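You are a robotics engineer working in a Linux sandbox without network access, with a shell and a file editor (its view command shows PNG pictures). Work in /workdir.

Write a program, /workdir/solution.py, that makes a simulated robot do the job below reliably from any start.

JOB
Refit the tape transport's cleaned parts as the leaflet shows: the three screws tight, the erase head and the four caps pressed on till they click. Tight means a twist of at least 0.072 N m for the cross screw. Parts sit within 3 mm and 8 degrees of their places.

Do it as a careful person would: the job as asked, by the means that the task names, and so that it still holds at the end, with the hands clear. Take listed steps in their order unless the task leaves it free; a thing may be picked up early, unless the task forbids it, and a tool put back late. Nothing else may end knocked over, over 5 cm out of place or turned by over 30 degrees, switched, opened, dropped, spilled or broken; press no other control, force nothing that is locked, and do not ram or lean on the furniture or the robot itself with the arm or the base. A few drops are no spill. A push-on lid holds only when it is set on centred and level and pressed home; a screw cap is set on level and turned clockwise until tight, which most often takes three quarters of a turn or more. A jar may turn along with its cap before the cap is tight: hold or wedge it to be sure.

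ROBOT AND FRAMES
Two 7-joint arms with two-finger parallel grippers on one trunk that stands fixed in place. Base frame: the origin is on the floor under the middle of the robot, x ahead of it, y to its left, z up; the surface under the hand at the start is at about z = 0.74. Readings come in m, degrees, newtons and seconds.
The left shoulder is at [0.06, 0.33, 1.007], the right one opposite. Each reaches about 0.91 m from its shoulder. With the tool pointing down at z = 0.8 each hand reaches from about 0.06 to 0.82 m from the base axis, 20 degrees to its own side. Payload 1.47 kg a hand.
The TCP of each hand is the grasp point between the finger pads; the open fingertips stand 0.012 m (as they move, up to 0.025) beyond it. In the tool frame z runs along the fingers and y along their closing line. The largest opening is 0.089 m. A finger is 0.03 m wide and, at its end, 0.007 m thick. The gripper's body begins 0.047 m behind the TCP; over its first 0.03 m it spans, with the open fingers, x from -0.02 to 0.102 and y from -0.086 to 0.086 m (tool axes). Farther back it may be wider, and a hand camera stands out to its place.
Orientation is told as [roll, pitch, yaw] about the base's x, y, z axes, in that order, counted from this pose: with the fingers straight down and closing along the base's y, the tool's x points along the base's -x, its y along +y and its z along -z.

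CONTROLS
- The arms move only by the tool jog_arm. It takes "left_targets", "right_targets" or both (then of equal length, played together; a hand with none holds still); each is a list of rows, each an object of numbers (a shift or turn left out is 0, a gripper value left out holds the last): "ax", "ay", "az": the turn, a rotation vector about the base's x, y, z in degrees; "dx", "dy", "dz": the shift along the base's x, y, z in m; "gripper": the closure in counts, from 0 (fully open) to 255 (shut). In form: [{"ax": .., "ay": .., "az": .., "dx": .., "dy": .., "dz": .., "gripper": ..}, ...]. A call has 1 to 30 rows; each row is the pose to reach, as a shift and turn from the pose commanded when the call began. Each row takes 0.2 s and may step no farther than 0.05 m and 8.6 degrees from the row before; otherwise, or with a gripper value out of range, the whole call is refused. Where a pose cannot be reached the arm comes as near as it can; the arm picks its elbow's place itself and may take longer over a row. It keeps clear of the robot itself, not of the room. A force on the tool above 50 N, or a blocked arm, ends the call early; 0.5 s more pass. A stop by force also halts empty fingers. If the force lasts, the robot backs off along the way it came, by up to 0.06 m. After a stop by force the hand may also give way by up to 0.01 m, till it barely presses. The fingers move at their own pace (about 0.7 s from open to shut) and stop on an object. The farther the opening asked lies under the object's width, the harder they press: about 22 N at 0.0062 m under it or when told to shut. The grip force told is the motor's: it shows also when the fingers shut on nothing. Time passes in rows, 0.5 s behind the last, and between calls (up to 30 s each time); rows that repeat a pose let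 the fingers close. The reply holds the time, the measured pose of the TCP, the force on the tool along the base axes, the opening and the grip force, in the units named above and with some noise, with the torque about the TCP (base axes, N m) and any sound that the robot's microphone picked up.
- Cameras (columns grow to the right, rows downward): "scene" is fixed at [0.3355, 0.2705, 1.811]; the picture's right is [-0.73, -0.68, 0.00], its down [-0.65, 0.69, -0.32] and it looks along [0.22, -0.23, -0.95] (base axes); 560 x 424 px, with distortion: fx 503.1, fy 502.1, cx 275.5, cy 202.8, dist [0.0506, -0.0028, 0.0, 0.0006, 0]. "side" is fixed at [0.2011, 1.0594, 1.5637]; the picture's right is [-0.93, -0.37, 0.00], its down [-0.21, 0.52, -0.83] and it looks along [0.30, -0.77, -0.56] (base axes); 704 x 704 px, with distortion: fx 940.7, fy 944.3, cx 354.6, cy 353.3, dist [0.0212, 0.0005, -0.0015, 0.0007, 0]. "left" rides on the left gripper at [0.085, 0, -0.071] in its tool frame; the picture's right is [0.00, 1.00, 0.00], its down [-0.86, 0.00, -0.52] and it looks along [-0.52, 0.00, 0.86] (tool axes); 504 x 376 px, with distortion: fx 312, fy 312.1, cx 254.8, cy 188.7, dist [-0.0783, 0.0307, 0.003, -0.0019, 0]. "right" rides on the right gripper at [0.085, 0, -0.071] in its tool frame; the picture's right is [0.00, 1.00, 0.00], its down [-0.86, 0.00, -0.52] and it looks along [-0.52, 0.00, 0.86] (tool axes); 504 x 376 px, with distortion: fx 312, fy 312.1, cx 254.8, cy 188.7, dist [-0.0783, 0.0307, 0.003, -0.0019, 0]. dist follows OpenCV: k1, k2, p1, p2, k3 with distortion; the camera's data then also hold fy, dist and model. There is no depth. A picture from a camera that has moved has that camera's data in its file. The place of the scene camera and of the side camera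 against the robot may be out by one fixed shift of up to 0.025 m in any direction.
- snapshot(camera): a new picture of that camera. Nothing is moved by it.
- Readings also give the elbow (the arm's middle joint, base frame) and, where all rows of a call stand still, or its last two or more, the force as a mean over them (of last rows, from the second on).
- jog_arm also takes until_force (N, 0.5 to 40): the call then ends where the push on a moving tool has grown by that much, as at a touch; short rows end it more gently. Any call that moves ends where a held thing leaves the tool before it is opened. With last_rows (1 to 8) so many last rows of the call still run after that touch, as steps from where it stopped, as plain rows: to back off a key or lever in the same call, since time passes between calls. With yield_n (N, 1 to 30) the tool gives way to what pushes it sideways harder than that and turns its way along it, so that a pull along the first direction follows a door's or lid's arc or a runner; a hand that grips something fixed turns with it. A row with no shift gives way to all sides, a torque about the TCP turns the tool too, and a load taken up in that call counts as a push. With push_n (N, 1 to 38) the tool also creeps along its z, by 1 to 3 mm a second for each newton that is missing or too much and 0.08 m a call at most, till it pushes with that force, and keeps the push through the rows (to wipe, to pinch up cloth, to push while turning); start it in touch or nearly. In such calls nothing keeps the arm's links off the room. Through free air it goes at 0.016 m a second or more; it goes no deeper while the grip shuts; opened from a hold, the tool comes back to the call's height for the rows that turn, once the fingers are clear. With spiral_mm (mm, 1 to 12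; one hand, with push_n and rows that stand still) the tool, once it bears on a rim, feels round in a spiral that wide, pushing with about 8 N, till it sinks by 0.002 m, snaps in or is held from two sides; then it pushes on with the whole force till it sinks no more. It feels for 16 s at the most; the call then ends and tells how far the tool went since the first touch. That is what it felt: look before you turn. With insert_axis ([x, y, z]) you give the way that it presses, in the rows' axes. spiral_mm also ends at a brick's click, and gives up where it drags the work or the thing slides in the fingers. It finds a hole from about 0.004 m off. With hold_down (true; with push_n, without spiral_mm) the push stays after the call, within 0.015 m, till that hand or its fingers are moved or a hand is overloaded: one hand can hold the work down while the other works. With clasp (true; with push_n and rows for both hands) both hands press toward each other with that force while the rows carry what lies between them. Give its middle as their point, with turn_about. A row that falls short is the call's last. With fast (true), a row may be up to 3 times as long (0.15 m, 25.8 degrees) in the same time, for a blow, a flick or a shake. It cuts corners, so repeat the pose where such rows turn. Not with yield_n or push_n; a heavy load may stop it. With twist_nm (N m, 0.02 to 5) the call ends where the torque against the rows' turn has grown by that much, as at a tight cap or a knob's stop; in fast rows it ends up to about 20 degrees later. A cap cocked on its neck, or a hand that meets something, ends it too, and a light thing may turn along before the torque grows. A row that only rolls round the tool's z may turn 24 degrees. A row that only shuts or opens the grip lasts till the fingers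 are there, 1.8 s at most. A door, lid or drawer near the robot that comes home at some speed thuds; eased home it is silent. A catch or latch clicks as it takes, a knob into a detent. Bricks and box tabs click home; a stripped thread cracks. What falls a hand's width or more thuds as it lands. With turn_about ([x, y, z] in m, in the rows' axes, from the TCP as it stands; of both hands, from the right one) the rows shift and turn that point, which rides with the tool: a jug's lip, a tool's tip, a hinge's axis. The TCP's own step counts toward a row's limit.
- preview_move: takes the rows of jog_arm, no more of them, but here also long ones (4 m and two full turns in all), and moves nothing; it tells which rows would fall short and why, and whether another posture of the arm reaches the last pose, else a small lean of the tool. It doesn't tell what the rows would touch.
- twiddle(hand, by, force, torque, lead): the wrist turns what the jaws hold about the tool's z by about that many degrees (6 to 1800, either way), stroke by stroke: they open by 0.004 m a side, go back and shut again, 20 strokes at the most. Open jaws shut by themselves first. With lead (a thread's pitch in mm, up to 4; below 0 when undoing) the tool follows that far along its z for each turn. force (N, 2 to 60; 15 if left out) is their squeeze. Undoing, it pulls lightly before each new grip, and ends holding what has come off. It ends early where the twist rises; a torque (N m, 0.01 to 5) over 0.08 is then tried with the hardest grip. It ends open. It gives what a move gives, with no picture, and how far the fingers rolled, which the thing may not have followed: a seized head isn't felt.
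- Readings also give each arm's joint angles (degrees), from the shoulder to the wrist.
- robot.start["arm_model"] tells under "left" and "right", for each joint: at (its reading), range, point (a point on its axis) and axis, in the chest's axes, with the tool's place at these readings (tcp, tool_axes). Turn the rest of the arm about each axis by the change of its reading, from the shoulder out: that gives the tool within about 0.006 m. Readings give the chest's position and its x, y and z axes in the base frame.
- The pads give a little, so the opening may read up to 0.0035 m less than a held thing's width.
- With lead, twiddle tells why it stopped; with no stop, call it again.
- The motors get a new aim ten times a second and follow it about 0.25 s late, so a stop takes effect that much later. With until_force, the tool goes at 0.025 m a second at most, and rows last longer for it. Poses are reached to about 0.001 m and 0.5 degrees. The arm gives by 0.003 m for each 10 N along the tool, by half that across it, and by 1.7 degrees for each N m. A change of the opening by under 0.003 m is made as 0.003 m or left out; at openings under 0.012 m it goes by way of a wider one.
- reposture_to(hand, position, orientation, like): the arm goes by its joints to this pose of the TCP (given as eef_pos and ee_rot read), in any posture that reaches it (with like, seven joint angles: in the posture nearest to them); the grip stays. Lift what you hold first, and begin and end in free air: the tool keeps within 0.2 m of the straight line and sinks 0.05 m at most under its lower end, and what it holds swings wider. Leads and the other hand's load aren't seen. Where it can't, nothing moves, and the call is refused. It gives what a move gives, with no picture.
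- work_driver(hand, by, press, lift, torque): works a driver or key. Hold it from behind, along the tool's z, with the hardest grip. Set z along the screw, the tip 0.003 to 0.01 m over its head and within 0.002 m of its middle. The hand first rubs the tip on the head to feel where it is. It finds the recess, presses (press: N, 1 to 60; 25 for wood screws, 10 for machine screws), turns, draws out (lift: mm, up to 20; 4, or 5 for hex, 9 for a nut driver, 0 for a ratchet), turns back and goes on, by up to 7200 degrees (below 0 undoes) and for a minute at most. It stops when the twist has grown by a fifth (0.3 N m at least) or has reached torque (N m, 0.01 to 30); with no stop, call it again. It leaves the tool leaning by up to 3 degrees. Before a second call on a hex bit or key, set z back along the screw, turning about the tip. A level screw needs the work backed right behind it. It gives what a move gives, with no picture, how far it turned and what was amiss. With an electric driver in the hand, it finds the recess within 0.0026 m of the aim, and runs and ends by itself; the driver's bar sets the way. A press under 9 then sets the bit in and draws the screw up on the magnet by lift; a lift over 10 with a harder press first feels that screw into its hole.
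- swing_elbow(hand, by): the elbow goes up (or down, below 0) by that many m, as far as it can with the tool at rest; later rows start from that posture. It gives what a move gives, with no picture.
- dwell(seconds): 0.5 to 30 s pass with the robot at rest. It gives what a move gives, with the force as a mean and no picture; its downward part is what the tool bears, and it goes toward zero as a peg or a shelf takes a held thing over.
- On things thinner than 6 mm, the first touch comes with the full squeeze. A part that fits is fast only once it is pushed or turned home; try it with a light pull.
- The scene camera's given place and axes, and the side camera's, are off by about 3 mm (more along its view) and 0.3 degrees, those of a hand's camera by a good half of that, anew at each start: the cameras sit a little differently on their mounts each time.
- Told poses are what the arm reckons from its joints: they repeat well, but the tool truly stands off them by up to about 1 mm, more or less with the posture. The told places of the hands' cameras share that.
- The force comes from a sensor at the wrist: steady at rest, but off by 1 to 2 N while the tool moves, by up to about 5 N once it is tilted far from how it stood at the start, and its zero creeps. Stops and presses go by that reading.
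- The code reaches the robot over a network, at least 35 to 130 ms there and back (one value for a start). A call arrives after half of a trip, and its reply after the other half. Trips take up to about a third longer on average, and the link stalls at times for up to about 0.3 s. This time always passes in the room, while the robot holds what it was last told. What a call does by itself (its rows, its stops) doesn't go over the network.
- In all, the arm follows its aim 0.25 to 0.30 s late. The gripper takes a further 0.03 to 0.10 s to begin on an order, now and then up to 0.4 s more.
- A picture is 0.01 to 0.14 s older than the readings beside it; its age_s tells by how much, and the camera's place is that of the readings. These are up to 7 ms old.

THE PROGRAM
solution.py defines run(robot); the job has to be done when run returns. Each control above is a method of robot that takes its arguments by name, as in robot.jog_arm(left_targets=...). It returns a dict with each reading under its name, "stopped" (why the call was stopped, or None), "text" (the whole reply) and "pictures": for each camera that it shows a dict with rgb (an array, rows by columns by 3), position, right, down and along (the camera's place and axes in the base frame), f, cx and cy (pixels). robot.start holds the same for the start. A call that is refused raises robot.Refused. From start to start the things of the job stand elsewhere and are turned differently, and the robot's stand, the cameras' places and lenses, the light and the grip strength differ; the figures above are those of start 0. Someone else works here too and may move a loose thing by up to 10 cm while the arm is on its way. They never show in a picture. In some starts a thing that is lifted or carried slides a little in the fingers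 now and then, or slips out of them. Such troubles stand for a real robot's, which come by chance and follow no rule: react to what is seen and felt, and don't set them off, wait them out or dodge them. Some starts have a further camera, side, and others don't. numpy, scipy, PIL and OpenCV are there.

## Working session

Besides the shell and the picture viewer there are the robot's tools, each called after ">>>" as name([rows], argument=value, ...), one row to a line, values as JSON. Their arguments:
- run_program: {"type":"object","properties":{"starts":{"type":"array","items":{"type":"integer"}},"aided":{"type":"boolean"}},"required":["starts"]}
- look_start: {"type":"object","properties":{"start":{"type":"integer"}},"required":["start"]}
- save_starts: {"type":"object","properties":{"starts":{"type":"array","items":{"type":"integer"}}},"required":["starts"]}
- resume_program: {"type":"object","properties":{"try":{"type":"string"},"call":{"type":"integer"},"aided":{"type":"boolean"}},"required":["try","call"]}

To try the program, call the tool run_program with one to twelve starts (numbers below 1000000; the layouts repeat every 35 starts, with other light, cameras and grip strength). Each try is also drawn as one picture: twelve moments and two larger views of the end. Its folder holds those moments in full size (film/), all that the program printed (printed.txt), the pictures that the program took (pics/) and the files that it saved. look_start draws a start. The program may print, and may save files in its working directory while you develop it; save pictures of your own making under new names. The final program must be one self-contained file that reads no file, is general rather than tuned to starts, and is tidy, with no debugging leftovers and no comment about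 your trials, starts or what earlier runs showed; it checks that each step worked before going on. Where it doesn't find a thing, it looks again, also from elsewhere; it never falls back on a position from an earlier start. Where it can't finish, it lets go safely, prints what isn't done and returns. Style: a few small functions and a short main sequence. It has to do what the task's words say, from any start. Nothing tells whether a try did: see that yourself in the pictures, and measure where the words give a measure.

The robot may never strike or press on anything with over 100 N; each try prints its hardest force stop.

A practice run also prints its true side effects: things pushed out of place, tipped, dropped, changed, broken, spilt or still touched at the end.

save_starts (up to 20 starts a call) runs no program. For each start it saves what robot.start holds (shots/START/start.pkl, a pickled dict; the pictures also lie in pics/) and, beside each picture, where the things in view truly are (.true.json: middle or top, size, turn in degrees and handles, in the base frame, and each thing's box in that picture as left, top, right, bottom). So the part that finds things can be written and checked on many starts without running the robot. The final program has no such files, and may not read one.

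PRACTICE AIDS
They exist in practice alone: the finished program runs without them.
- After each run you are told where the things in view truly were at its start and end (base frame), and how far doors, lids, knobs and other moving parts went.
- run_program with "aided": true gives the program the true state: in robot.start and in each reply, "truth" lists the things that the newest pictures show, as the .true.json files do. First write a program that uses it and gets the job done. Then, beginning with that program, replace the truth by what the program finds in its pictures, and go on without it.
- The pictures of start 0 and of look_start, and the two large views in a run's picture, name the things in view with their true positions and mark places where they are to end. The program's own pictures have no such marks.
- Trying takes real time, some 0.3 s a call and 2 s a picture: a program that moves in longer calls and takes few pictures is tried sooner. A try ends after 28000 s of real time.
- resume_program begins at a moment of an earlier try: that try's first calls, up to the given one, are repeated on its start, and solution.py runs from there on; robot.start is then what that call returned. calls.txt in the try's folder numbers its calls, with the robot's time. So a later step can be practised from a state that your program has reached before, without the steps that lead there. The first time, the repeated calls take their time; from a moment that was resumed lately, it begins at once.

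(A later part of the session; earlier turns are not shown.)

```bash
cd /workdir && cat src/30_arm.py src/40_plan.py
```

```text
# ---------------------------------------------------------------- arms

DOWN = turn(Y, 180)
FULL = 0.0888


def facing(yaw, tilt=0):
    """The tool pointing down with its camera toward a compass direction; a tilt turns the camera's side up."""
    return turn(Z, yaw + 180) @ turn(Y, tilt) @ DOWN


def swing(a, b, axis):
    """Degrees from one direction to another about an axis."""
    return np.degrees(np.arctan2(dot(np.cross(a, b), axis), dot(a, b)))


def apart(a, b):
    """How far two poses differ: the shift, with the turn counted at 0.1 m from its axis."""
    return np.linalg.norm(difference(a, b) * [1, 1, 1, 0.1, 0.1, 0.1])


def between(start, goal, step=0.045):
    """Evenly spaced poses after the start, up to the goal."""
    way = difference(start, goal)
    count = int(np.ceil(max(np.linalg.norm(way[:3]) / step, np.degrees(np.linalg.norm(way[3:])) / 8, 1)))
    return [moved(start, way * (i + 1) / count) for i in range(count)]


def row_of(numbers):
    return dict(zip(("dx", "dy", "dz", "ax", "ay", "az"), map(float, [*numbers[:3], *np.degrees(numbers[3:])])))


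def body_points(opening):
    """Points all over the gripper's body, its camera and the wrist."""
    return np.vstack([points for shape in (palm(opening), WRIST) for points in (shape.edge_points, shape.skin_points)])


class Arm:
    """One arm with its hand and camera. What it holds is a Thing with a pose in the tool's frame."""

    def __init__(self, robot, side):
        self.robot, self.side, self.reply = robot, side, robot.start
        self.sign = 1 if side == "left" else -1
        shoulder = robot.start["arm_model"][side]["point"][0]
        self.shoulder = robot.start["chest position"] + np.dot(shoulder, robot.start["chest axes"])
        self.parking = at(550, 450 * self.sign, 1030) @ facing(0)
        self.aim, self.mount = self.pose, CAMERA
        self.bench = self.other = self.held = None

    def read(self, name):
        return np.array(self.reply[f"{self.side}_{name}"])

    @property
    def pose(self):
        roll, pitch, yaw = self.read("ee_rot")
        return shift(self.read("eef_pos")) @ turn(Z, yaw) @ turn(Y, pitch) @ turn(X, roll) @ DOWN

    @property
    def width(self):
        return round(float(self.read("width")), 4)

    def bearing(self, point):
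        return swing(X, (point - self.shoulder) * [1, 1, 0], Z)

    def joints(self, poses):
        """Joint angles that give tool poses with the elbow straight up, and how far the arm is stretched."""
        upper, lower, z = 0.2977, 0.3512, poses[..., :3, 2]
        hub = poses[..., :3, 3] - 0.2468 * z - self.shoulder
        forearm = unit(hub * [1, 1, 0])
        for _ in range(8):
            lever = unit(forearm - z * dot(forearm, z)[..., None])
            wrist = hub - 0.076 * lever
            out, span = unit(wrist * [1, 1, 0]), np.linalg.norm(wrist, axis=-1)
            slope, excess = np.arccos(wrist[..., 2] / span), (upper ** 2 - lower ** 2) / span
            lift = slope - np.arccos(np.clip((span + excess) / (2 * upper), -1, 1)) - 0.1773
            dip = slope + np.arccos(np.clip((span - excess) / (2 * lower), -1, 1)) + 0.2225
            forearm = out * np.sin(dip)[..., None] + Z * np.cos(dip)[..., None]
        angles = [swing(X, out, Z), np.degrees(lift), 0 * lift, np.degrees(dip - lift),
                  swing(np.cross(Z, out), np.cross(lever, z), forearm), angle(forearm, z), swing(lever, poses[..., :3, 0], z)]
        return np.stack(angles, -1) * np.where(np.arange(7) % 2, 1, -self.sign), span

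    def effort(self, poses, margin=0.4):
        """A cost for each tool pose; endless at full stretch, by the other arm, or with a straight or wound-up wrist."""
        angles, span = self.joints(poses)
        _, _, _, _, twist, bend, roll = np.moveaxis(abs(angles), -1, 0)
        side = np.minimum(self.sign * poses[..., 1, 3], self.sign * (poses[..., 1, 3] - 0.25 * poses[..., 1, 2]))
        room = np.min([(0.645 - span) / 0.005, (span - 0.25) / 0.005, (140 - twist) / 30, (bend - 12) / 6,
                       (170 - roll) / 10, (side + 0.25) / 0.02], axis=0)
        return np.where(room > margin, 4 / (abs(room) + 0.1) - 0.8 + (twist / 120) ** 2 + (roll / 170) ** 2, np.inf)

    def above(self, poses, height):
        """Poses lifted to a height where they lie lower, and drawn in a little where the arm would not reach so far."""
        poses, rise = poses.copy(), np.maximum(height - poses[..., 2, 3], 0)
        poses[..., 2, 3] += rise
        excess = np.clip(self.joints(poses)[1] - 0.638, 0, rise / 6)
        poses[..., :3, 3] -= excess[..., None] * unit((poses[..., :3, 3] - self.shoulder) * [1, 1, 0])
        return poses

    def call(self, control, **arguments):
        try:
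            self.reply = getattr(self.robot, control)(**arguments)
        except self.robot.Refused as refusal:
            raise Trouble(f"the {self.side} arm refused: {refusal}") from refusal
        if self.bench and any(sound in self.reply["text"].partition("heard:")[2] for sound in ("click", "snap")):
            self.bench.clicked = True
        return self.reply["stopped"]

    def jog(self, poses, opening=None, **options):
        """Moves through poses; gives why it stopped early, if it did."""
        grip = {} if opening is None else {"gripper": int(round(np.clip(255 * (1 - opening / FULL), 0, 255)))}
        for batch in (poses[first:first + 30] for first in range(0, len(poses), 30)):
            rows = [row_of(difference(self.aim, pose)) | grip for pose in batch]
            stopped = self.call("jog_arm", **{f"{self.side}_targets": rows}, **options)
            if not options and not stopped and apart(self.pose, batch[-1]) > 0.012:
                stopped = "it fell short"
            if stopped:
                way = unit(difference(self.aim, batch[-1])[:3])
                self.aim = shift(way * (way @ difference(self.aim, self.pose)[:3])) @ self.aim if options else self.pose
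                return stopped
            self.aim = batch[-1]
        return None

    def move(self, poses, opening=None):
        stopped = self.jog(poses, opening)
        if stopped and not self.reply["stopped"] and apart(self.pose, poses[-1]) < 0.03:
            stopped = self.jog(between(self.aim, poses[-1]) + [poses[-1]], opening)
        if stopped:
            raise Trouble(f"the {self.side} arm stopped: {stopped}")

    def go(self, goal, opening=None, step=0.02):
        """Goes straight through free air and comes to rest at the goal."""
        self.move(between(self.aim, goal, step) + [goal] * 2, opening)
        for waited in (False, True, True):
            if apart(self.pose, goal) > 0.002:
                self.aim = self.pose if waited else self.aim
                self.move(between(self.aim, goal) + [goal] * 2)

    def touch(self, goal, force, step=0.001):
        """Goes straight toward the goal till it meets that force; tells whether it did."""
        return bool(self.jog(between(self.aim, goal, step) + [goal], until_force=force))

    def grip(self, opening):
        """Sets the fingers, after taking off any load under which the arm has given way."""
        if apart(self.pose, self.aim) > 0.002 and np.linalg.norm(self.read("contact_force")) > 2.5:
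            self.move([self.pose] * 2)
        self.move([self.aim] * 2, opening)

    def align(self, goal, point=np.zeros(3), tolerance=0.0004):
        """Comes down to a pose again and again, as each arrival errs anew, till a point on the tool is over its place."""
        errors = []
        for _ in range(7):
            self.move(between(self.aim, raised(goal, 3), 0.01) + [goal] * 2)
            errors.append((apply(self.pose, point) - apply(goal, point)) * [1, 1, 0])
            if np.linalg.norm(errors[-1]) < tolerance:
                return
            if len(errors) % 2 == 0:
                self.aim = shift(0.6 * np.mean(errors[-2:], axis=0)) @ self.aim

    def sweep(self, start, goal, winding):
        """Poses from one to another that tilt and roll the tool evenly, with so many extra turns."""
        ends = []
        for pose in (start, goal):
            tilt, bearing = Rotation.align_vectors([pose[:3, 2]], [-Z])[0], self.bearing(pose[:3, 3])
            roll = (swing(X, tilt.inv().apply(pose[:3, 0]), Z) - bearing + 180) % 360 - 180
            ends.append(np.r_[pose[:3, 3], tilt.as_rotvec(degrees=True), bearing + roll + 360 * winding * len(ends)])
        way = ends[1] - ends[0]
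        count = int(np.ceil(max(np.linalg.norm(way[:3]) / 0.045, (np.linalg.norm(way[3:6]) + abs(way[6])) / 8, 1)))
        return [shift(step[:3]) @ turn(step[3:6], 1) @ facing(step[6]) for step in np.linspace(*ends, count + 1)[1:]]

    def route(self, goal, opening):
        """Poses that lead up, across and down to a goal, clear of all that stands on the table."""
        ground, points = self.bench.relief().widened(10), [fingers(opening).feet, body_points(opening)]
        points = np.vstack(points + ([apply(self.held.pose, self.held.shape.feet)] if self.held else []))
        for detour, level, winding in itertools.product((0, 1), np.arange(0.8, 1.1, 0.025), (0, 1, -1)):
            start, end = self.above(self.aim, level), self.above(goal, level)
            middle = shift([0.52, (start[1, 3] + end[1, 3]) / 2, max(level, 0.9)]) @ facing(0)
            across = self.sweep(start, middle, 0) + self.sweep(middle, end, winding) if detour else self.sweep(start, end, winding)
            poses = np.array([start] + across)
            smooth = abs(np.diff(self.joints(poses)[0], axis=0)).max() < 30 and np.isfinite(self.effort(poses[1:], 0)).all()
            if smooth and ground.clearance(apply(poses, points)).min() > 0.012:
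                up = between(self.aim, start, 0.03) + [start] if start[2, 3] > self.aim[2, 3] else []
                return up + across + [end] * bool(end[2, 3] > goal[2, 3])
        raise Trouble(f"the {self.side} arm has no free way")

    def travel(self, goal, opening=None):
        """Goes to a pose anywhere over the table, once the other arm is out of the way."""
        if not self.other.held and goal is not self.parking:
            self.other.park()
        poses = self.route(goal, max(self.width, opening or 0))
        for stretch in np.array_split(poses, 1 + len(poses) // 10):
            self.move(list(stretch), opening)
            self.raise_elbow()
        self.go(goal, step=0.03)

    def raise_elbow(self):
        """Brings the elbow back up once it has wandered aside, the sooner on the side of the wall."""
        lean = self.read("joint angles")[2]
        if abs(lean) > 45 or (lean > 24 and self.side == "right"):
            self.call("swing_elbow", hand=self.side, by=0.2)

    def park(self):
        if apart(self.aim, self.parking) > 0.02:
            self.travel(self.parking)

    def reposture(self, goal):
        """Goes to a pose by the joints, ending with the elbow straight up."""
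        orientation = Rotation.from_matrix((goal @ DOWN)[:3, :3]).as_euler("xyz", degrees=True)
        stopped = self.call("reposture_to", hand=self.side, position=goal[:3, 3].tolist(),
                            orientation=orientation.tolist(), like=self.joints(goal)[0].tolist())
        self.aim = self.pose if stopped else goal

    def look(self):
        """A view through the hand's camera; the arm is to be at rest."""
        picture = self.robot.snapshot(camera=self.side)["pictures"][self.side]
        return View(picture, self.pose @ self.mount, [(fingers(self.width), self.pose), (palm(FULL), self.pose)])

    def calibrate(self):
        """Measures how the camera sits on the hand, by the open fingers in its picture; gives that view."""
        view = self.look()
        view.screens, screens = [], view.screens
        steps = itertools.product((0, -2.5, 2.5), (0, -2.5, 2.5), (0, -3, 3, -6, 6))
        guesses = [shift(view.pose[:3, :3] @ step * MM) @ self.pose for step in steps]
        hand, agreement = best_fit(fingers(self.width), guesses, [view], leeway(3, 0.2), (4, 3, 2, 1.5, 1, 1, 1), 1)
        if agreement.mean() < 0.25:
            raise Trouble(f"the {self.side} camera does not show the fingers")
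        self.mount = inverse(hand) @ view.pose
        view.pose, view.screens = self.pose @ self.mount, screens
        return view


# ---------------------------------------------------------------- choosing how to hold and carry

OPEN_BY, RELEASE_BY = 0.009, 0.005
SPARES = OPEN_BY, OPEN_BY / 2
WASHER_PERCHES = np.array([at(-11, 190, 7), at(-11, 250, 7), at(84.5, -352, 9)])


class Room:
    """Tells how well a hand fits in among the things on the table."""

    def __init__(self, bench, but=None):
        self.arms, self.mat, self.relief = bench.arms, bench.mat, bench.relief(but)
        self.snug, self.ample, self.wide = (self.relief.widened(radius) for radius in (1, 3, 9))

    def crowding(self, tools, openings):
        """A cost for how near the hand comes to things; endless where it would touch them."""
        jaws = np.vstack([fingers(opening).edge_points for opening in openings])
        jaws = apply(np.float32(tools), np.float32(jaws[jaws[:, 2] > jaws[:, 2].max() - 0.03][::3]))
        cost = np.where(self.relief.clearance(jaws) < -0.0005, np.inf, 0)
        left = np.isfinite(cost)
        jaws, body = jaws[left], apply(np.float32(tools[left]), np.float32(body_points(max(openings))))
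        cost[left] = (np.where(self.snug.clearance(body) < 0.001, np.inf, 0) + 3 * (self.wide.clearance(body) < 0.003)
                      + 8 * (self.ample.clearance(body) < 0.001) + 8 * (self.snug.clearance(jaws) < -0.0005)
                      + np.clip(0.5 - self.ample.clearance(jaws) / 0.002, 0, 2))
        return cost

    def strain(self, tools, *openings):
        """For each arm, a cost for each tool pose with the fingers at these openings; endless where it cannot be taken."""
        size, tools = tools.shape[:-2], tools.reshape(-1, 4, 4)
        tilt, skew = angle(tools[:, :3, 2], -Z), abs(angle(tools[:, :3, 1], Z) - 90)
        cost, left = np.full((2, len(tools)), np.inf), (tilt < 68) & (skew < 25)
        for row, arm in zip(cost, self.arms):
            row[left] = (arm.effort(tools[left]) + arm.effort(arm.above(tools[left], 0.875))) / 2
        left = np.flatnonzero(np.isfinite(cost).any(0))
        for batch in np.array_split(left, 1 + len(left) // 500):
            cost[:, batch] += (tilt[batch] / 45) ** 2 + (skew[batch] / 10) ** 2 + self.crowding(tools[batch], openings)
        return cost.reshape(2, *size)

    def holding(self, kind, pose, *spares):
        """The cost of a hand at a part, with the fingers so much wider than it: by arm, turn and grip."""
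        grips, widths, _ = kind.grips
        tools = (pose @ kind.turns)[:, None] @ inverse(grips)
        cost = np.empty((2, *tools.shape[:2]))
        for width in np.unique(widths):
            cost[..., widths == width] = self.strain(tools[:, widths == width], *(width + spare for spare in spares))
        return cost

    def resting_places(self, kind, near, rests=(), taken=()):
        """Poses in which a part can be laid down on free ground: near a point, and where both arms reach."""
        grid, ground = ground_grid(0.01, 0.0).reshape(-1, 3), self.relief.plus(taken)
        if kind is THRUST_WASHER:
            return [pose for pose in self.mat @ WASHER_PERCHES if ground.clearance(pose[None, :3, 3]) > -MM]
        level = ground.widened(40).under(grid) - ground.widened(-25).under(grid) < 0.001
        grid = grid[level & (ground.under(grid) < MAT_TOP + MM) & (grid[:, 0] > 0.4) & (grid[:, 0] < 0.72)]
        anchors = near[:2], (0.5, 0), (0.55, 0.2), (0.55, -0.2)
        spots = np.unique([grid[np.linalg.norm(grid[:, :2] - anchor, axis=1).argmin(), :2] for anchor in anchors], axis=0)
        return [laid(kind.shape, rest, np.array([[*spot, yaw, 0, 0]]), ground)[0]
                for spot in spots for rest in rests or kind.rests for yaw in kind.yaws(rest, 60)]


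def cheapest(cost, what):
    if not np.isfinite(cost.min()):
        raise OutOfReach(f"no hand can get at the {what}")
    return np.unravel_index(cost.argmin(), cost.shape)


Move = collections.namedtuple("Move", "arm tool held width opening stop turn")


def ways_to_take(bench, room, part):
    """The pose at which a part is taken, with the costs by spare opening, arm, turn and grip.

    Where no hand can get at it as it lies, that pose is a little askew: the fingers will turn it so."""
    full = Room(bench)
    for size in np.linspace(0, 1, 60) ** 0.5:
        slant = size * bench.chance.uniform(-1, 1, 3) * [12, 12, 24]
        pose = raised(shift(part.middle) @ turn(slant, 1) @ shift(-part.middle) @ part.pose, 2 * size * bench.chance.random())
        costs = np.array([room.holding(part.kind, pose, 0, spare) + 2 * rank for rank, spare in enumerate(SPARES)])
        if size and np.isfinite(costs.min()):
            costs = (costs + [full.holding(part.kind, pose, spare) for spare in SPARES]) / 2
        if np.isfinite(costs.min()):
            break
    return pose, costs


def plan(bench, part, goals, whim):
    """The next move of a part toward a goal (a seat, or a pose on the table).

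    It goes by way of other stops if one grip won't do, or if the part leans on something or cannot be taken exactly."""
    kind, room = part.kind, Room(bench, part)
    pose, starts = ways_to_take(bench, room, part)
    leaning = bool(apart(pose, part.pose) > 0.1 * MM or (kind.leaning(pose) and part.middle[2] < PLATE_TOP))
    grips, widths, own = kind.grips
    own = own + whim * bench.chance.random(len(own))

    def holding(stop):
        if isinstance(stop, Seat):
            return room.holding(kind, raised(bench.home(stop), stop.drop), 0, RELEASE_BY) + (stop not in goals[:1])
        return room.holding(kind, stop, 0, OPEN_BY) + 4 * kind.leaning(stop)

    start, stops, ends = starts.min((0, 2)), list(goals), [holding(goal) for goal in goals]
    if leaning or (start + np.min(ends, (0, 2)) + own).min() > 10:
        stops += room.resting_places(kind, part.middle, kind.rests + [pose] * leaning)
        stops += [seat for seat in SCREW_SEATS[1:] + WASHER_SEATS if seat.kind is kind and seat not in bench.fitted]
        ends += [holding(stop) for stop in stops[len(goals):]]
    least = np.min(ends, 2)
    legs = np.array([(one + least + own).min((1, 2)) + 3 for one in least])
    to_go = np.where(np.arange(len(stops)) < len(goals), 0, np.inf)
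    for _ in range(2):
        to_go = np.minimum(to_go, (legs + to_go).min(1))
    if leaning:
        to_go = np.minimum(to_go + [8 * isinstance(stop, Seat) for stop in stops], 20)
    stop, side, grip = cheapest(start + least + own + to_go[:, None, None], kind.name)
    spare, first_turn = cheapest(starts[:, side, :, grip], kind.name)
    return Move(bench.arms[side], pose @ kind.turns[first_turn] @ inverse(grips[grip]), Thing(kind, grips[grip]),
                widths[grip], widths[grip] + SPARES[spare], stops[stop], kind.turns[ends[stop][side, :, grip].argmin()])


def nose_down(point, opening):
    """Tool poses, upright and tilted, that have the fingers' lowest point at a given one."""
    return np.array([shift(point) @ at(0, 0, 3.9) @ facing(yaw, tilt) @ at(12 * np.sign(tilt), 0, 3.9 - fingertip(opening) / MM)
                     for tilt in (0, 15, 30, 45) for yaw in range(0, 360, 15)])


def change_of_hands(bench):
    """A cost for bringing in an arm that is parked."""
    return np.array([[float(apart(arm.aim, arm.parking) < 0.02)] for arm in bench.arms])
```

```bash
cd /workdir && cat src/50_skills.py
```

```text
# ---------------------------------------------------------------- looking around

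def set_up(robot):
    """Brings both arms to an easy posture, measures their cameras and finds the mat."""
    arms, views = (Arm(robot, "left"), Arm(robot, "right")), []
    for arm in arms:
        arm.reposture(at(560, 330 * arm.sign, 1030) @ facing(0))
        arm.go(arm.aim, FULL)
        views.append(arm.calibrate())
        arm.go(arm.parking, step=0.045)
    bench = Bench(find_mat(views), arms)
    for arm, other in zip(arms, arms[::-1]):
        arm.bench, arm.other = bench, other
    return bench


def survey(bench, doubt=0):
    """Looks the whole table over, from slightly other places each time and farther out in doubt, and notes what lies where."""
    views, stray = [], bench.chance.uniform(-15, 15, 2)
    for arm in sorted(bench.arms, key=lambda arm: apart(arm.aim, arm.parking) < 0.02):
        for x, z, tilt, stations in ((-45, 182, 0, (400, 240, 80)), (80, 165, 22 + 20 * (doubt % 2), (80, 240, 400))):
            for y in stations:
                pose = bench.mat @ at(x + stray[0], y * arm.sign + stray[1], z) @ facing(0, tilt)
                while not np.isfinite(arm.effort(pose, 1)):
                    pose = shift((arm.parking - pose)[:3, 3] * [0.05, 0.05, 0]) @ pose
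                arm.travel(pose, FULL)
                views.append(arm.look())
    take_stock(bench, views, doubt)


def close_look(bench, spot, whim=0.5):
    """Two views of a spot from close by; the whim is how much chance has a say in their choice."""
    choices = np.array(list(itertools.product((0.145, 0.17, 0.2, 0.24), (20, 0, 38, 55), range(0, 360, 20))))
    middles = np.array([shift(spot) @ facing(yaw, tilt) @ shift(-CAMERA[:3, 3] - distance * CAMERA[:3, 2])
                        for distance, tilt, yaw in choices])
    pairs, room = middles[:, None] @ np.array([at(0, -40, 0), at(0, 40, 0)]), Room(bench)
    rays = spot + unit(apply(pairs, CAMERA[:3, 3]) - spot)[:, :, None] * np.linspace(0.02, 0.07, 12)[:, None]
    cost = (room.strain(raised(pairs, -12), FULL).max(2) + change_of_hands(bench) + 3 * (room.relief.clearance(rays) < 0).sum(1)
            + choices[:, 0] / 0.02 + abs(choices[:, 1] - 20) / 15 + whim * bench.chance.random(len(choices))
            + [angle(middles[:, :3, 0], arm.aim[:3, 0]) / 90 for arm in bench.arms])
    side, best = cheapest(cost, "place to be looked at")
    arm, views = bench.arms[side], []
    for pose in sorted(pairs[best], key=lambda pose: apart(pose, arm.aim)):
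        arm.travel(pose, FULL)
        views.append(arm.look())
    return views


def inspect(bench, kind, spot):
    """Looks closely for a part at a spot; what is seen replaces what was noted there."""
    seen = [(view, bench.evidence(view)) for view in close_look(bench, spot)]
    bench.loose = [thing for thing in bench.loose if thing.kind is not kind or np.linalg.norm(thing.middle - spot) > 0.006]
    for (view, odds), (shape, pose) in itertools.product(seen, bench.others()):
        blank_out(odds, view, shape.solids, pose)
    part = recognise(kind, spot, seen, bench.relief().widened(-1), True)
    bench.loose += [part] if part else []
    return part


def locate(bench, kind):
    """A loose part of a kind, seen from close by just now."""
    for doubt in range(4):
        if doubt:
            survey(bench, doubt)
        for spot in bench.chance.permutation([thing.middle for thing in bench.loose if thing.kind is kind]):
            if part := inspect(bench, kind, spot):
                return part
        while bench.hints.get(kind):
            if part := inspect(bench, kind, bench.hints[kind].pop(0)):
                return part
    raise Trouble(f"no {kind.name} is to be seen")


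def sight_chassis(bench, views, screens=(), base=None):
    """Corrects the place of the chassis, and of one part on it, by views in which more things stand in the way."""
    for view in views:
        view.screens += list(screens)
    plain = [copy.copy(view) for view in views]
    for view in plain:
        view.screens = view.screens + bench.assembly()[1:]
    pose, agreement = best_fit(CHASSIS, around(bench.chassis, 2), plain, leeway((2, 2, 0.3), (0.05, 0.05, 1)), (4, 3, 2, 1.5, 1, 0.8))
    if agreement.mean() < 0.25:
        raise Trouble("the chassis is not where it was")
    bench.chassis = pose
    if base:
        part = bench.fitted[base]
        part.pose = inverse(pose) @ fit(part.shape, pose @ part.pose, views, leeway((0.4, 0.4, 0.02), (0.02, 0.02, 2)), (2, 1.5, 1, 0.8))[0]


def sight_load(arm, view):
    """How the held part sits in the hand, as a view shows it; its distance from the camera is taken as known."""
    guess, closing = arm.pose @ arm.held.pose, arm.pose[:3, 1]
    ray, pivot = unit(apply(guess, arm.held.shape.middle) - view.eye), shift(apply(arm.pose, fingertip(arm.width) * Z * 0.8))
    axes = np.array([np.cross(closing, ray), closing, ray])
    guesses = around(guess, 2.5, axes[:1]) + [pivot @ turn(closing, pitch) @ inverse(pivot) @ guess for pitch in (-12, 12)]
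    slack = leeway((1, 0.5, 0.06), 0, axes.T) + leeway(0, (0.5, 2, 1), arm.pose)
    pose, agreement = best_fit(arm.held.shape, guesses, [view], slack, (3, 2, 1.5, 1, 1, 0.8))
    if agreement.mean() < 0.2:
        raise Trouble(f"the {arm.held.kind.name} does not sit in the fingers as it was taken")
    return inverse(arm.pose) @ pose


# ---------------------------------------------------------------- handling

ATTEMPTS, RESTARTS, PUSHES = 5, 2, (16, 26, 36)


def take(arm, held, width, name):
    """Shuts the fingers on a part of known width."""
    arm.grip(0)
    if abs(arm.width - width) > max(0.12 * width + 0.0003, 0.0013):
        arm.grip(max(width, arm.width) + OPEN_BY)
        raise Trouble(f"the fingers did not find the {name}")
    arm.held = held


def let_go(arm):
    arm.held = None
    arm.grip(max(arm.width + RELEASE_BY, 0.013))


def lift(arm, millimetres):
    arm.move(between(arm.aim, raised(arm.aim, millimetres), 0.012))


def pick(part, arm, tool, held, width, opening):
    arm.travel(raised(tool, 36), opening)
    arm.touch(raised(tool, 4), 5, 0.004)
    arm.touch(raised(tool, -0.7), 3)
    error = (inverse(arm.pose) @ tool)[:3, 3]
    if np.linalg.norm(error) > 0.0025:
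        raise Trouble(f"the fingers met something beside the {part.kind.name}")
    take(arm, Thing(part.kind, shift(error * [1, 0, 1]) @ held.pose), width, part.kind.name)
    arm.bench.loose.remove(part)
    lift(arm, 36)


def lay_down(arm, pose):
    """Sets the held part down at a pose."""
    tool, kind = pose @ inverse(arm.held.pose), arm.held.kind
    arm.travel(raised(tool, 14))
    arm.touch(raised(tool, -3), 4, 0.002)
    let_go(arm)
    arm.bench.loose.append(Thing(kind, kind.levelled(pose)))
    lift(arm, 30)


def feel_in(arm, tool, seat):
    """Lowers the held part onto its seat; where it lands on the rim, tries the likeliest place not yet tried."""
    foot, across, rim = arm.held.pose[:3, 3], unit(tool[:3, 1] * [1, 1, 0]), seat.entry
    places = arm.bench.chance.standard_t(5, (500, 2)) * MM @ [1.1 * np.cross(across, Z), 0.6 * across]
    neighbours = np.linalg.norm(places[:, None] - places, axis=2) < seat.play * MM
    odds, goal = np.ones(len(places)), tool
    for _ in range(14):
        arm.align(raised(goal, rim + 2.5), foot)
        mouth = raised(goal, seat.entry - 4)
        arm.jog(between(arm.aim, mouth, MM) + between(mouth, raised(goal, seat.drop - seat.force / 2), 2 * MM), until_force=seat.force)
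        error = apply(arm.pose, foot) - apply(tool, foot)
        log("probe", error)  # dev
        if error[2] / MM < seat.entry - seat.lead or arm.bench.clicked:
            return
        rim = np.clip(error[2] / MM, rim, seat.entry + 6)
        odds[np.linalg.norm((places - error)[:, :2], axis=1) < seat.play * MM] *= 0.2
        goal = shift(places[(neighbours @ odds).argmax()]) @ tool
    raise Trouble(f"the {seat.name} does not go in")


def giving_way(arm, point):
    """Where to aim for a straight push down at a point: a little inward, as the arm gives outward."""
    lever = point - arm.shoulder
    return lever * [1, 1, 0] * lever[2] / dot(lever[:2], lever[:2]) - Z


def push_home(arm):
    """Pushes straight down, harder and harder, till a click is heard."""
    way = giving_way(arm, arm.pose[:3, 3])
    for force in PUSHES:
        if not arm.bench.clicked:
            arm.touch(shift(way * (force + 14) * MM) @ arm.aim, force, 0.002)


def insert(arm, seat, symmetry):
    """Puts the held part over its post or into its hole."""
    bench = arm.bench
    for approach in (arm.travel, arm.go):
        approach(raised(bench.home(seat) @ symmetry @ inverse(arm.held.pose), seat.entry + 9))
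        view, before = arm.look(), arm.held.pose
        arm.held.pose = sight_load(arm, view)
        sight_chassis(bench, [view], [(arm.held.shape, arm.pose @ arm.held.pose)], seat.base)
        if apart(arm.held.pose, before) < 0.007:
            break
    bench.clicked = False
    feel_in(arm, bench.home(seat) @ symmetry @ inverse(arm.held.pose), seat)
    swivel = (bench.chassis @ seat.pose - bench.home(seat))[:3, 3] * [1, 1, 0]
    if np.linalg.norm(swivel) > 0.0009:
        arm.touch(shift(swivel + 0.6 * MM * unit(swivel)) @ arm.aim, 4)
    if seat.clicks:
        push_home(arm)
    let_go(arm)
    lift(arm, 24)


def press(bench, seat):
    """Presses on a part with the shut fingers."""
    tools = nose_down(apply(bench.home(seat), seat.kind.shape.corners[:, 2].max() * Z), 0)
    turning = [angle(tools[:, :3, 0], arm.aim[:3, 0]) / 90 for arm in bench.arms]
    side, best = cheapest(Room(bench).strain(raised(tools, -1), 0) + change_of_hands(bench) + turning, seat.name)
    arm, tool = bench.arms[side], tools[best]
    arm.travel(raised(tool, seat.entry + 8))
    arm.grip(0)
    arm.touch(tool, 5, 0.002)
    push_home(arm)
    arm.go(raised(tool, 24), step=0.012)


def sight_seat(bench, seat):
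    """The pose of the part that was put on a seat."""
    shape, play = seat.kind.shape, 2 if seat.base else 0.3
    for whim in (0.5, 5):
        views = close_look(bench, apply(bench.home(seat), shape.middle), whim)
        sight_chassis(bench, views, base=seat.base)
        for view in views:
            view.screens += [(part.shape, bench.chassis @ part.pose) for other, part in bench.fitted.items() if other is not seat]
        guesses = [raised(bench.home(seat), height) for height in np.arange(0, 1 if seat.base else seat.entry, 3)]
        slack = leeway((0.6, 0.6, 0.6 if seat.base else 2), (play, play, 3))
        pose, agreement = best_fit(shape, guesses, views, slack, (3, 2, 1.5, 1, 1, 0.8)[bool(seat.base):])
        if agreement.mean() > 0.32:
            return pose
    raise Trouble(f"the {seat.name} is not on its seat")


def back_off(bench):
    """After a trouble: lifts the hands, and notes whether they have lost what they held."""
    for arm in bench.arms:
        arm.raise_elbow()
        if arm.aim[2, 3] < 0.87:
            arm.go(arm.above(arm.aim, 0.87), step=0.012)
        if arm.width < 0.002:
            arm.held = None


def recover(bench):
    """After a trouble: backs off, and lays down what is held."""
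    back_off(bench)
    for arm in bench.arms:
        if arm.held:
            room, kind = Room(bench), arm.held.kind
            places = room.resting_places(kind, arm.aim[:3, 3], kind.rests + [facing(0) @ arm.held.pose])
            poses = np.array(places)[:, None] @ kind.turns
            cost = room.strain(raised(poses @ inverse(arm.held.pose), 2), arm.width + RELEASE_BY)[bench.arms.index(arm)]
            lay_down(arm, poses[cheapest(cost + [[9 * kind.leaning(place)] for place in places], "table")])


def carry(bench, part, goals, whim):
    """Makes one move of a part toward a goal; gives the stop that it came to."""
    move = plan(bench, part, goals, whim)
    pick(part, *move[:5])
    if isinstance(move.stop, Seat):
        insert(move.arm, move.stop, move.turn)
    else:
        lay_down(move.arm, move.stop @ move.turn)
    return move.stop


def set_aside(bench, part, taken):
    """Moves a loose part to free ground, clear of some more (shape, pose), or looks where it has gone."""
    if part := inspect(bench, part.kind, part.middle):
        carry(bench, part, Room(bench, part).resting_places(part.kind, part.middle, taken=taken), 0)
    else:
        survey(bench)


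def make_room(bench, part):
    """Sets aside the nearest neighbour of a part that no hand can get at."""
    gaps = {other: np.linalg.norm(other.middle - part.middle) - other.shape.radius for other in bench.loose
            if other is not part and other.kind.holds}
    if gaps and min(gaps.values()) < 0.04:
        set_aside(bench, min(gaps, key=gaps.get), [(HEAD_DRUM.shape, shift(part.middle))])


def goals_for(bench, part, seat):
    """Where a part is to go next: to its seat or, if it stands on its head, where it tips over on its side."""
    if (part.pose @ part.kind.turns)[:, 2, 2].max() > -0.9:
        return [seat]
    slants = [turn(Y, slant) @ turn(Z, yaw) for slant in (97.5, 112.5) for yaw in (0, 90)[:1 + (part.kind.fold < 3)]]
    return Room(bench, part).resting_places(part.kind, part.middle, slants)


def bring(bench, part, seat, whim):
    """Carries a part to its seat, changing grips on the way if need be."""
    kind = seat.kind
    for _ in range(5):
        try:
            stop = carry(bench, part, goals_for(bench, part, seat), whim)
        except OutOfReach:
            make_room(bench, part)
            raise
        if stop is seat:
            return
        if isinstance(stop, Seat):
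            bench.loose.append(part := Thing(kind, sight_seat(bench, stop)))
        else:
            part = inspect(bench, kind, bench.loose[-1].middle) or locate(bench, kind)
    raise Trouble(f"the {kind.name} cannot be turned the right way up")


def misfit(bench, seat, tolerance):
    """Checks a part that was put on its seat, pressing it till it clicks if it should; gives it back if it sits wrong."""
    bench.fitted[seat] = part = Thing(seat.kind, seat.pose)
    for tries_left in range(2 * seat.clicks, -1, -1):
        if seat.clicks and bench.clicked:
            return None
        pose = sight_seat(bench, seat)
        if tries_left:
            press(bench, seat)
    marks = part.shape.middle + np.outer([-0.017, 0.017] if seat.kind.fold < 3 else [0], X)
    errors = (apply(pose, marks) - apply(bench.home(seat), marks)) / MM
    height, aside = errors[:, 2].mean(), np.hypot(*errors[:, :2].T).max()
    log("height", height, "aside", aside)  # dev
    if height < 1.8 and aside < (tolerance if seat.kind.fold < 3 else 2):
        part.pose = inverse(bench.chassis) @ raised(pose, -height)
        return None
    del bench.fitted[seat]
    bench.loose.append(Thing(seat.kind, seat.kind.levelled(pose)))
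    return bench.loose[-1]


def refit(bench, seat):
    """Fits one part, with new tries where something goes wrong."""
    part, last = None, f"the {seat.name} sits askew"
    for attempt in range(ATTEMPTS):
        part = part or locate(bench, seat.kind)
        try:
            bring(bench, part, seat, attempt / 2)
            if not (part := misfit(bench, seat, 0.8 + 0.2 * attempt)):
                return
        except Trouble as trouble:
            bench.fitted.pop(seat, None)
            part, last = None, trouble
            recover(bench)
            if attempt % 2 or bench.missing(seat.kind):
                survey(bench)
    raise Trouble(last)
```

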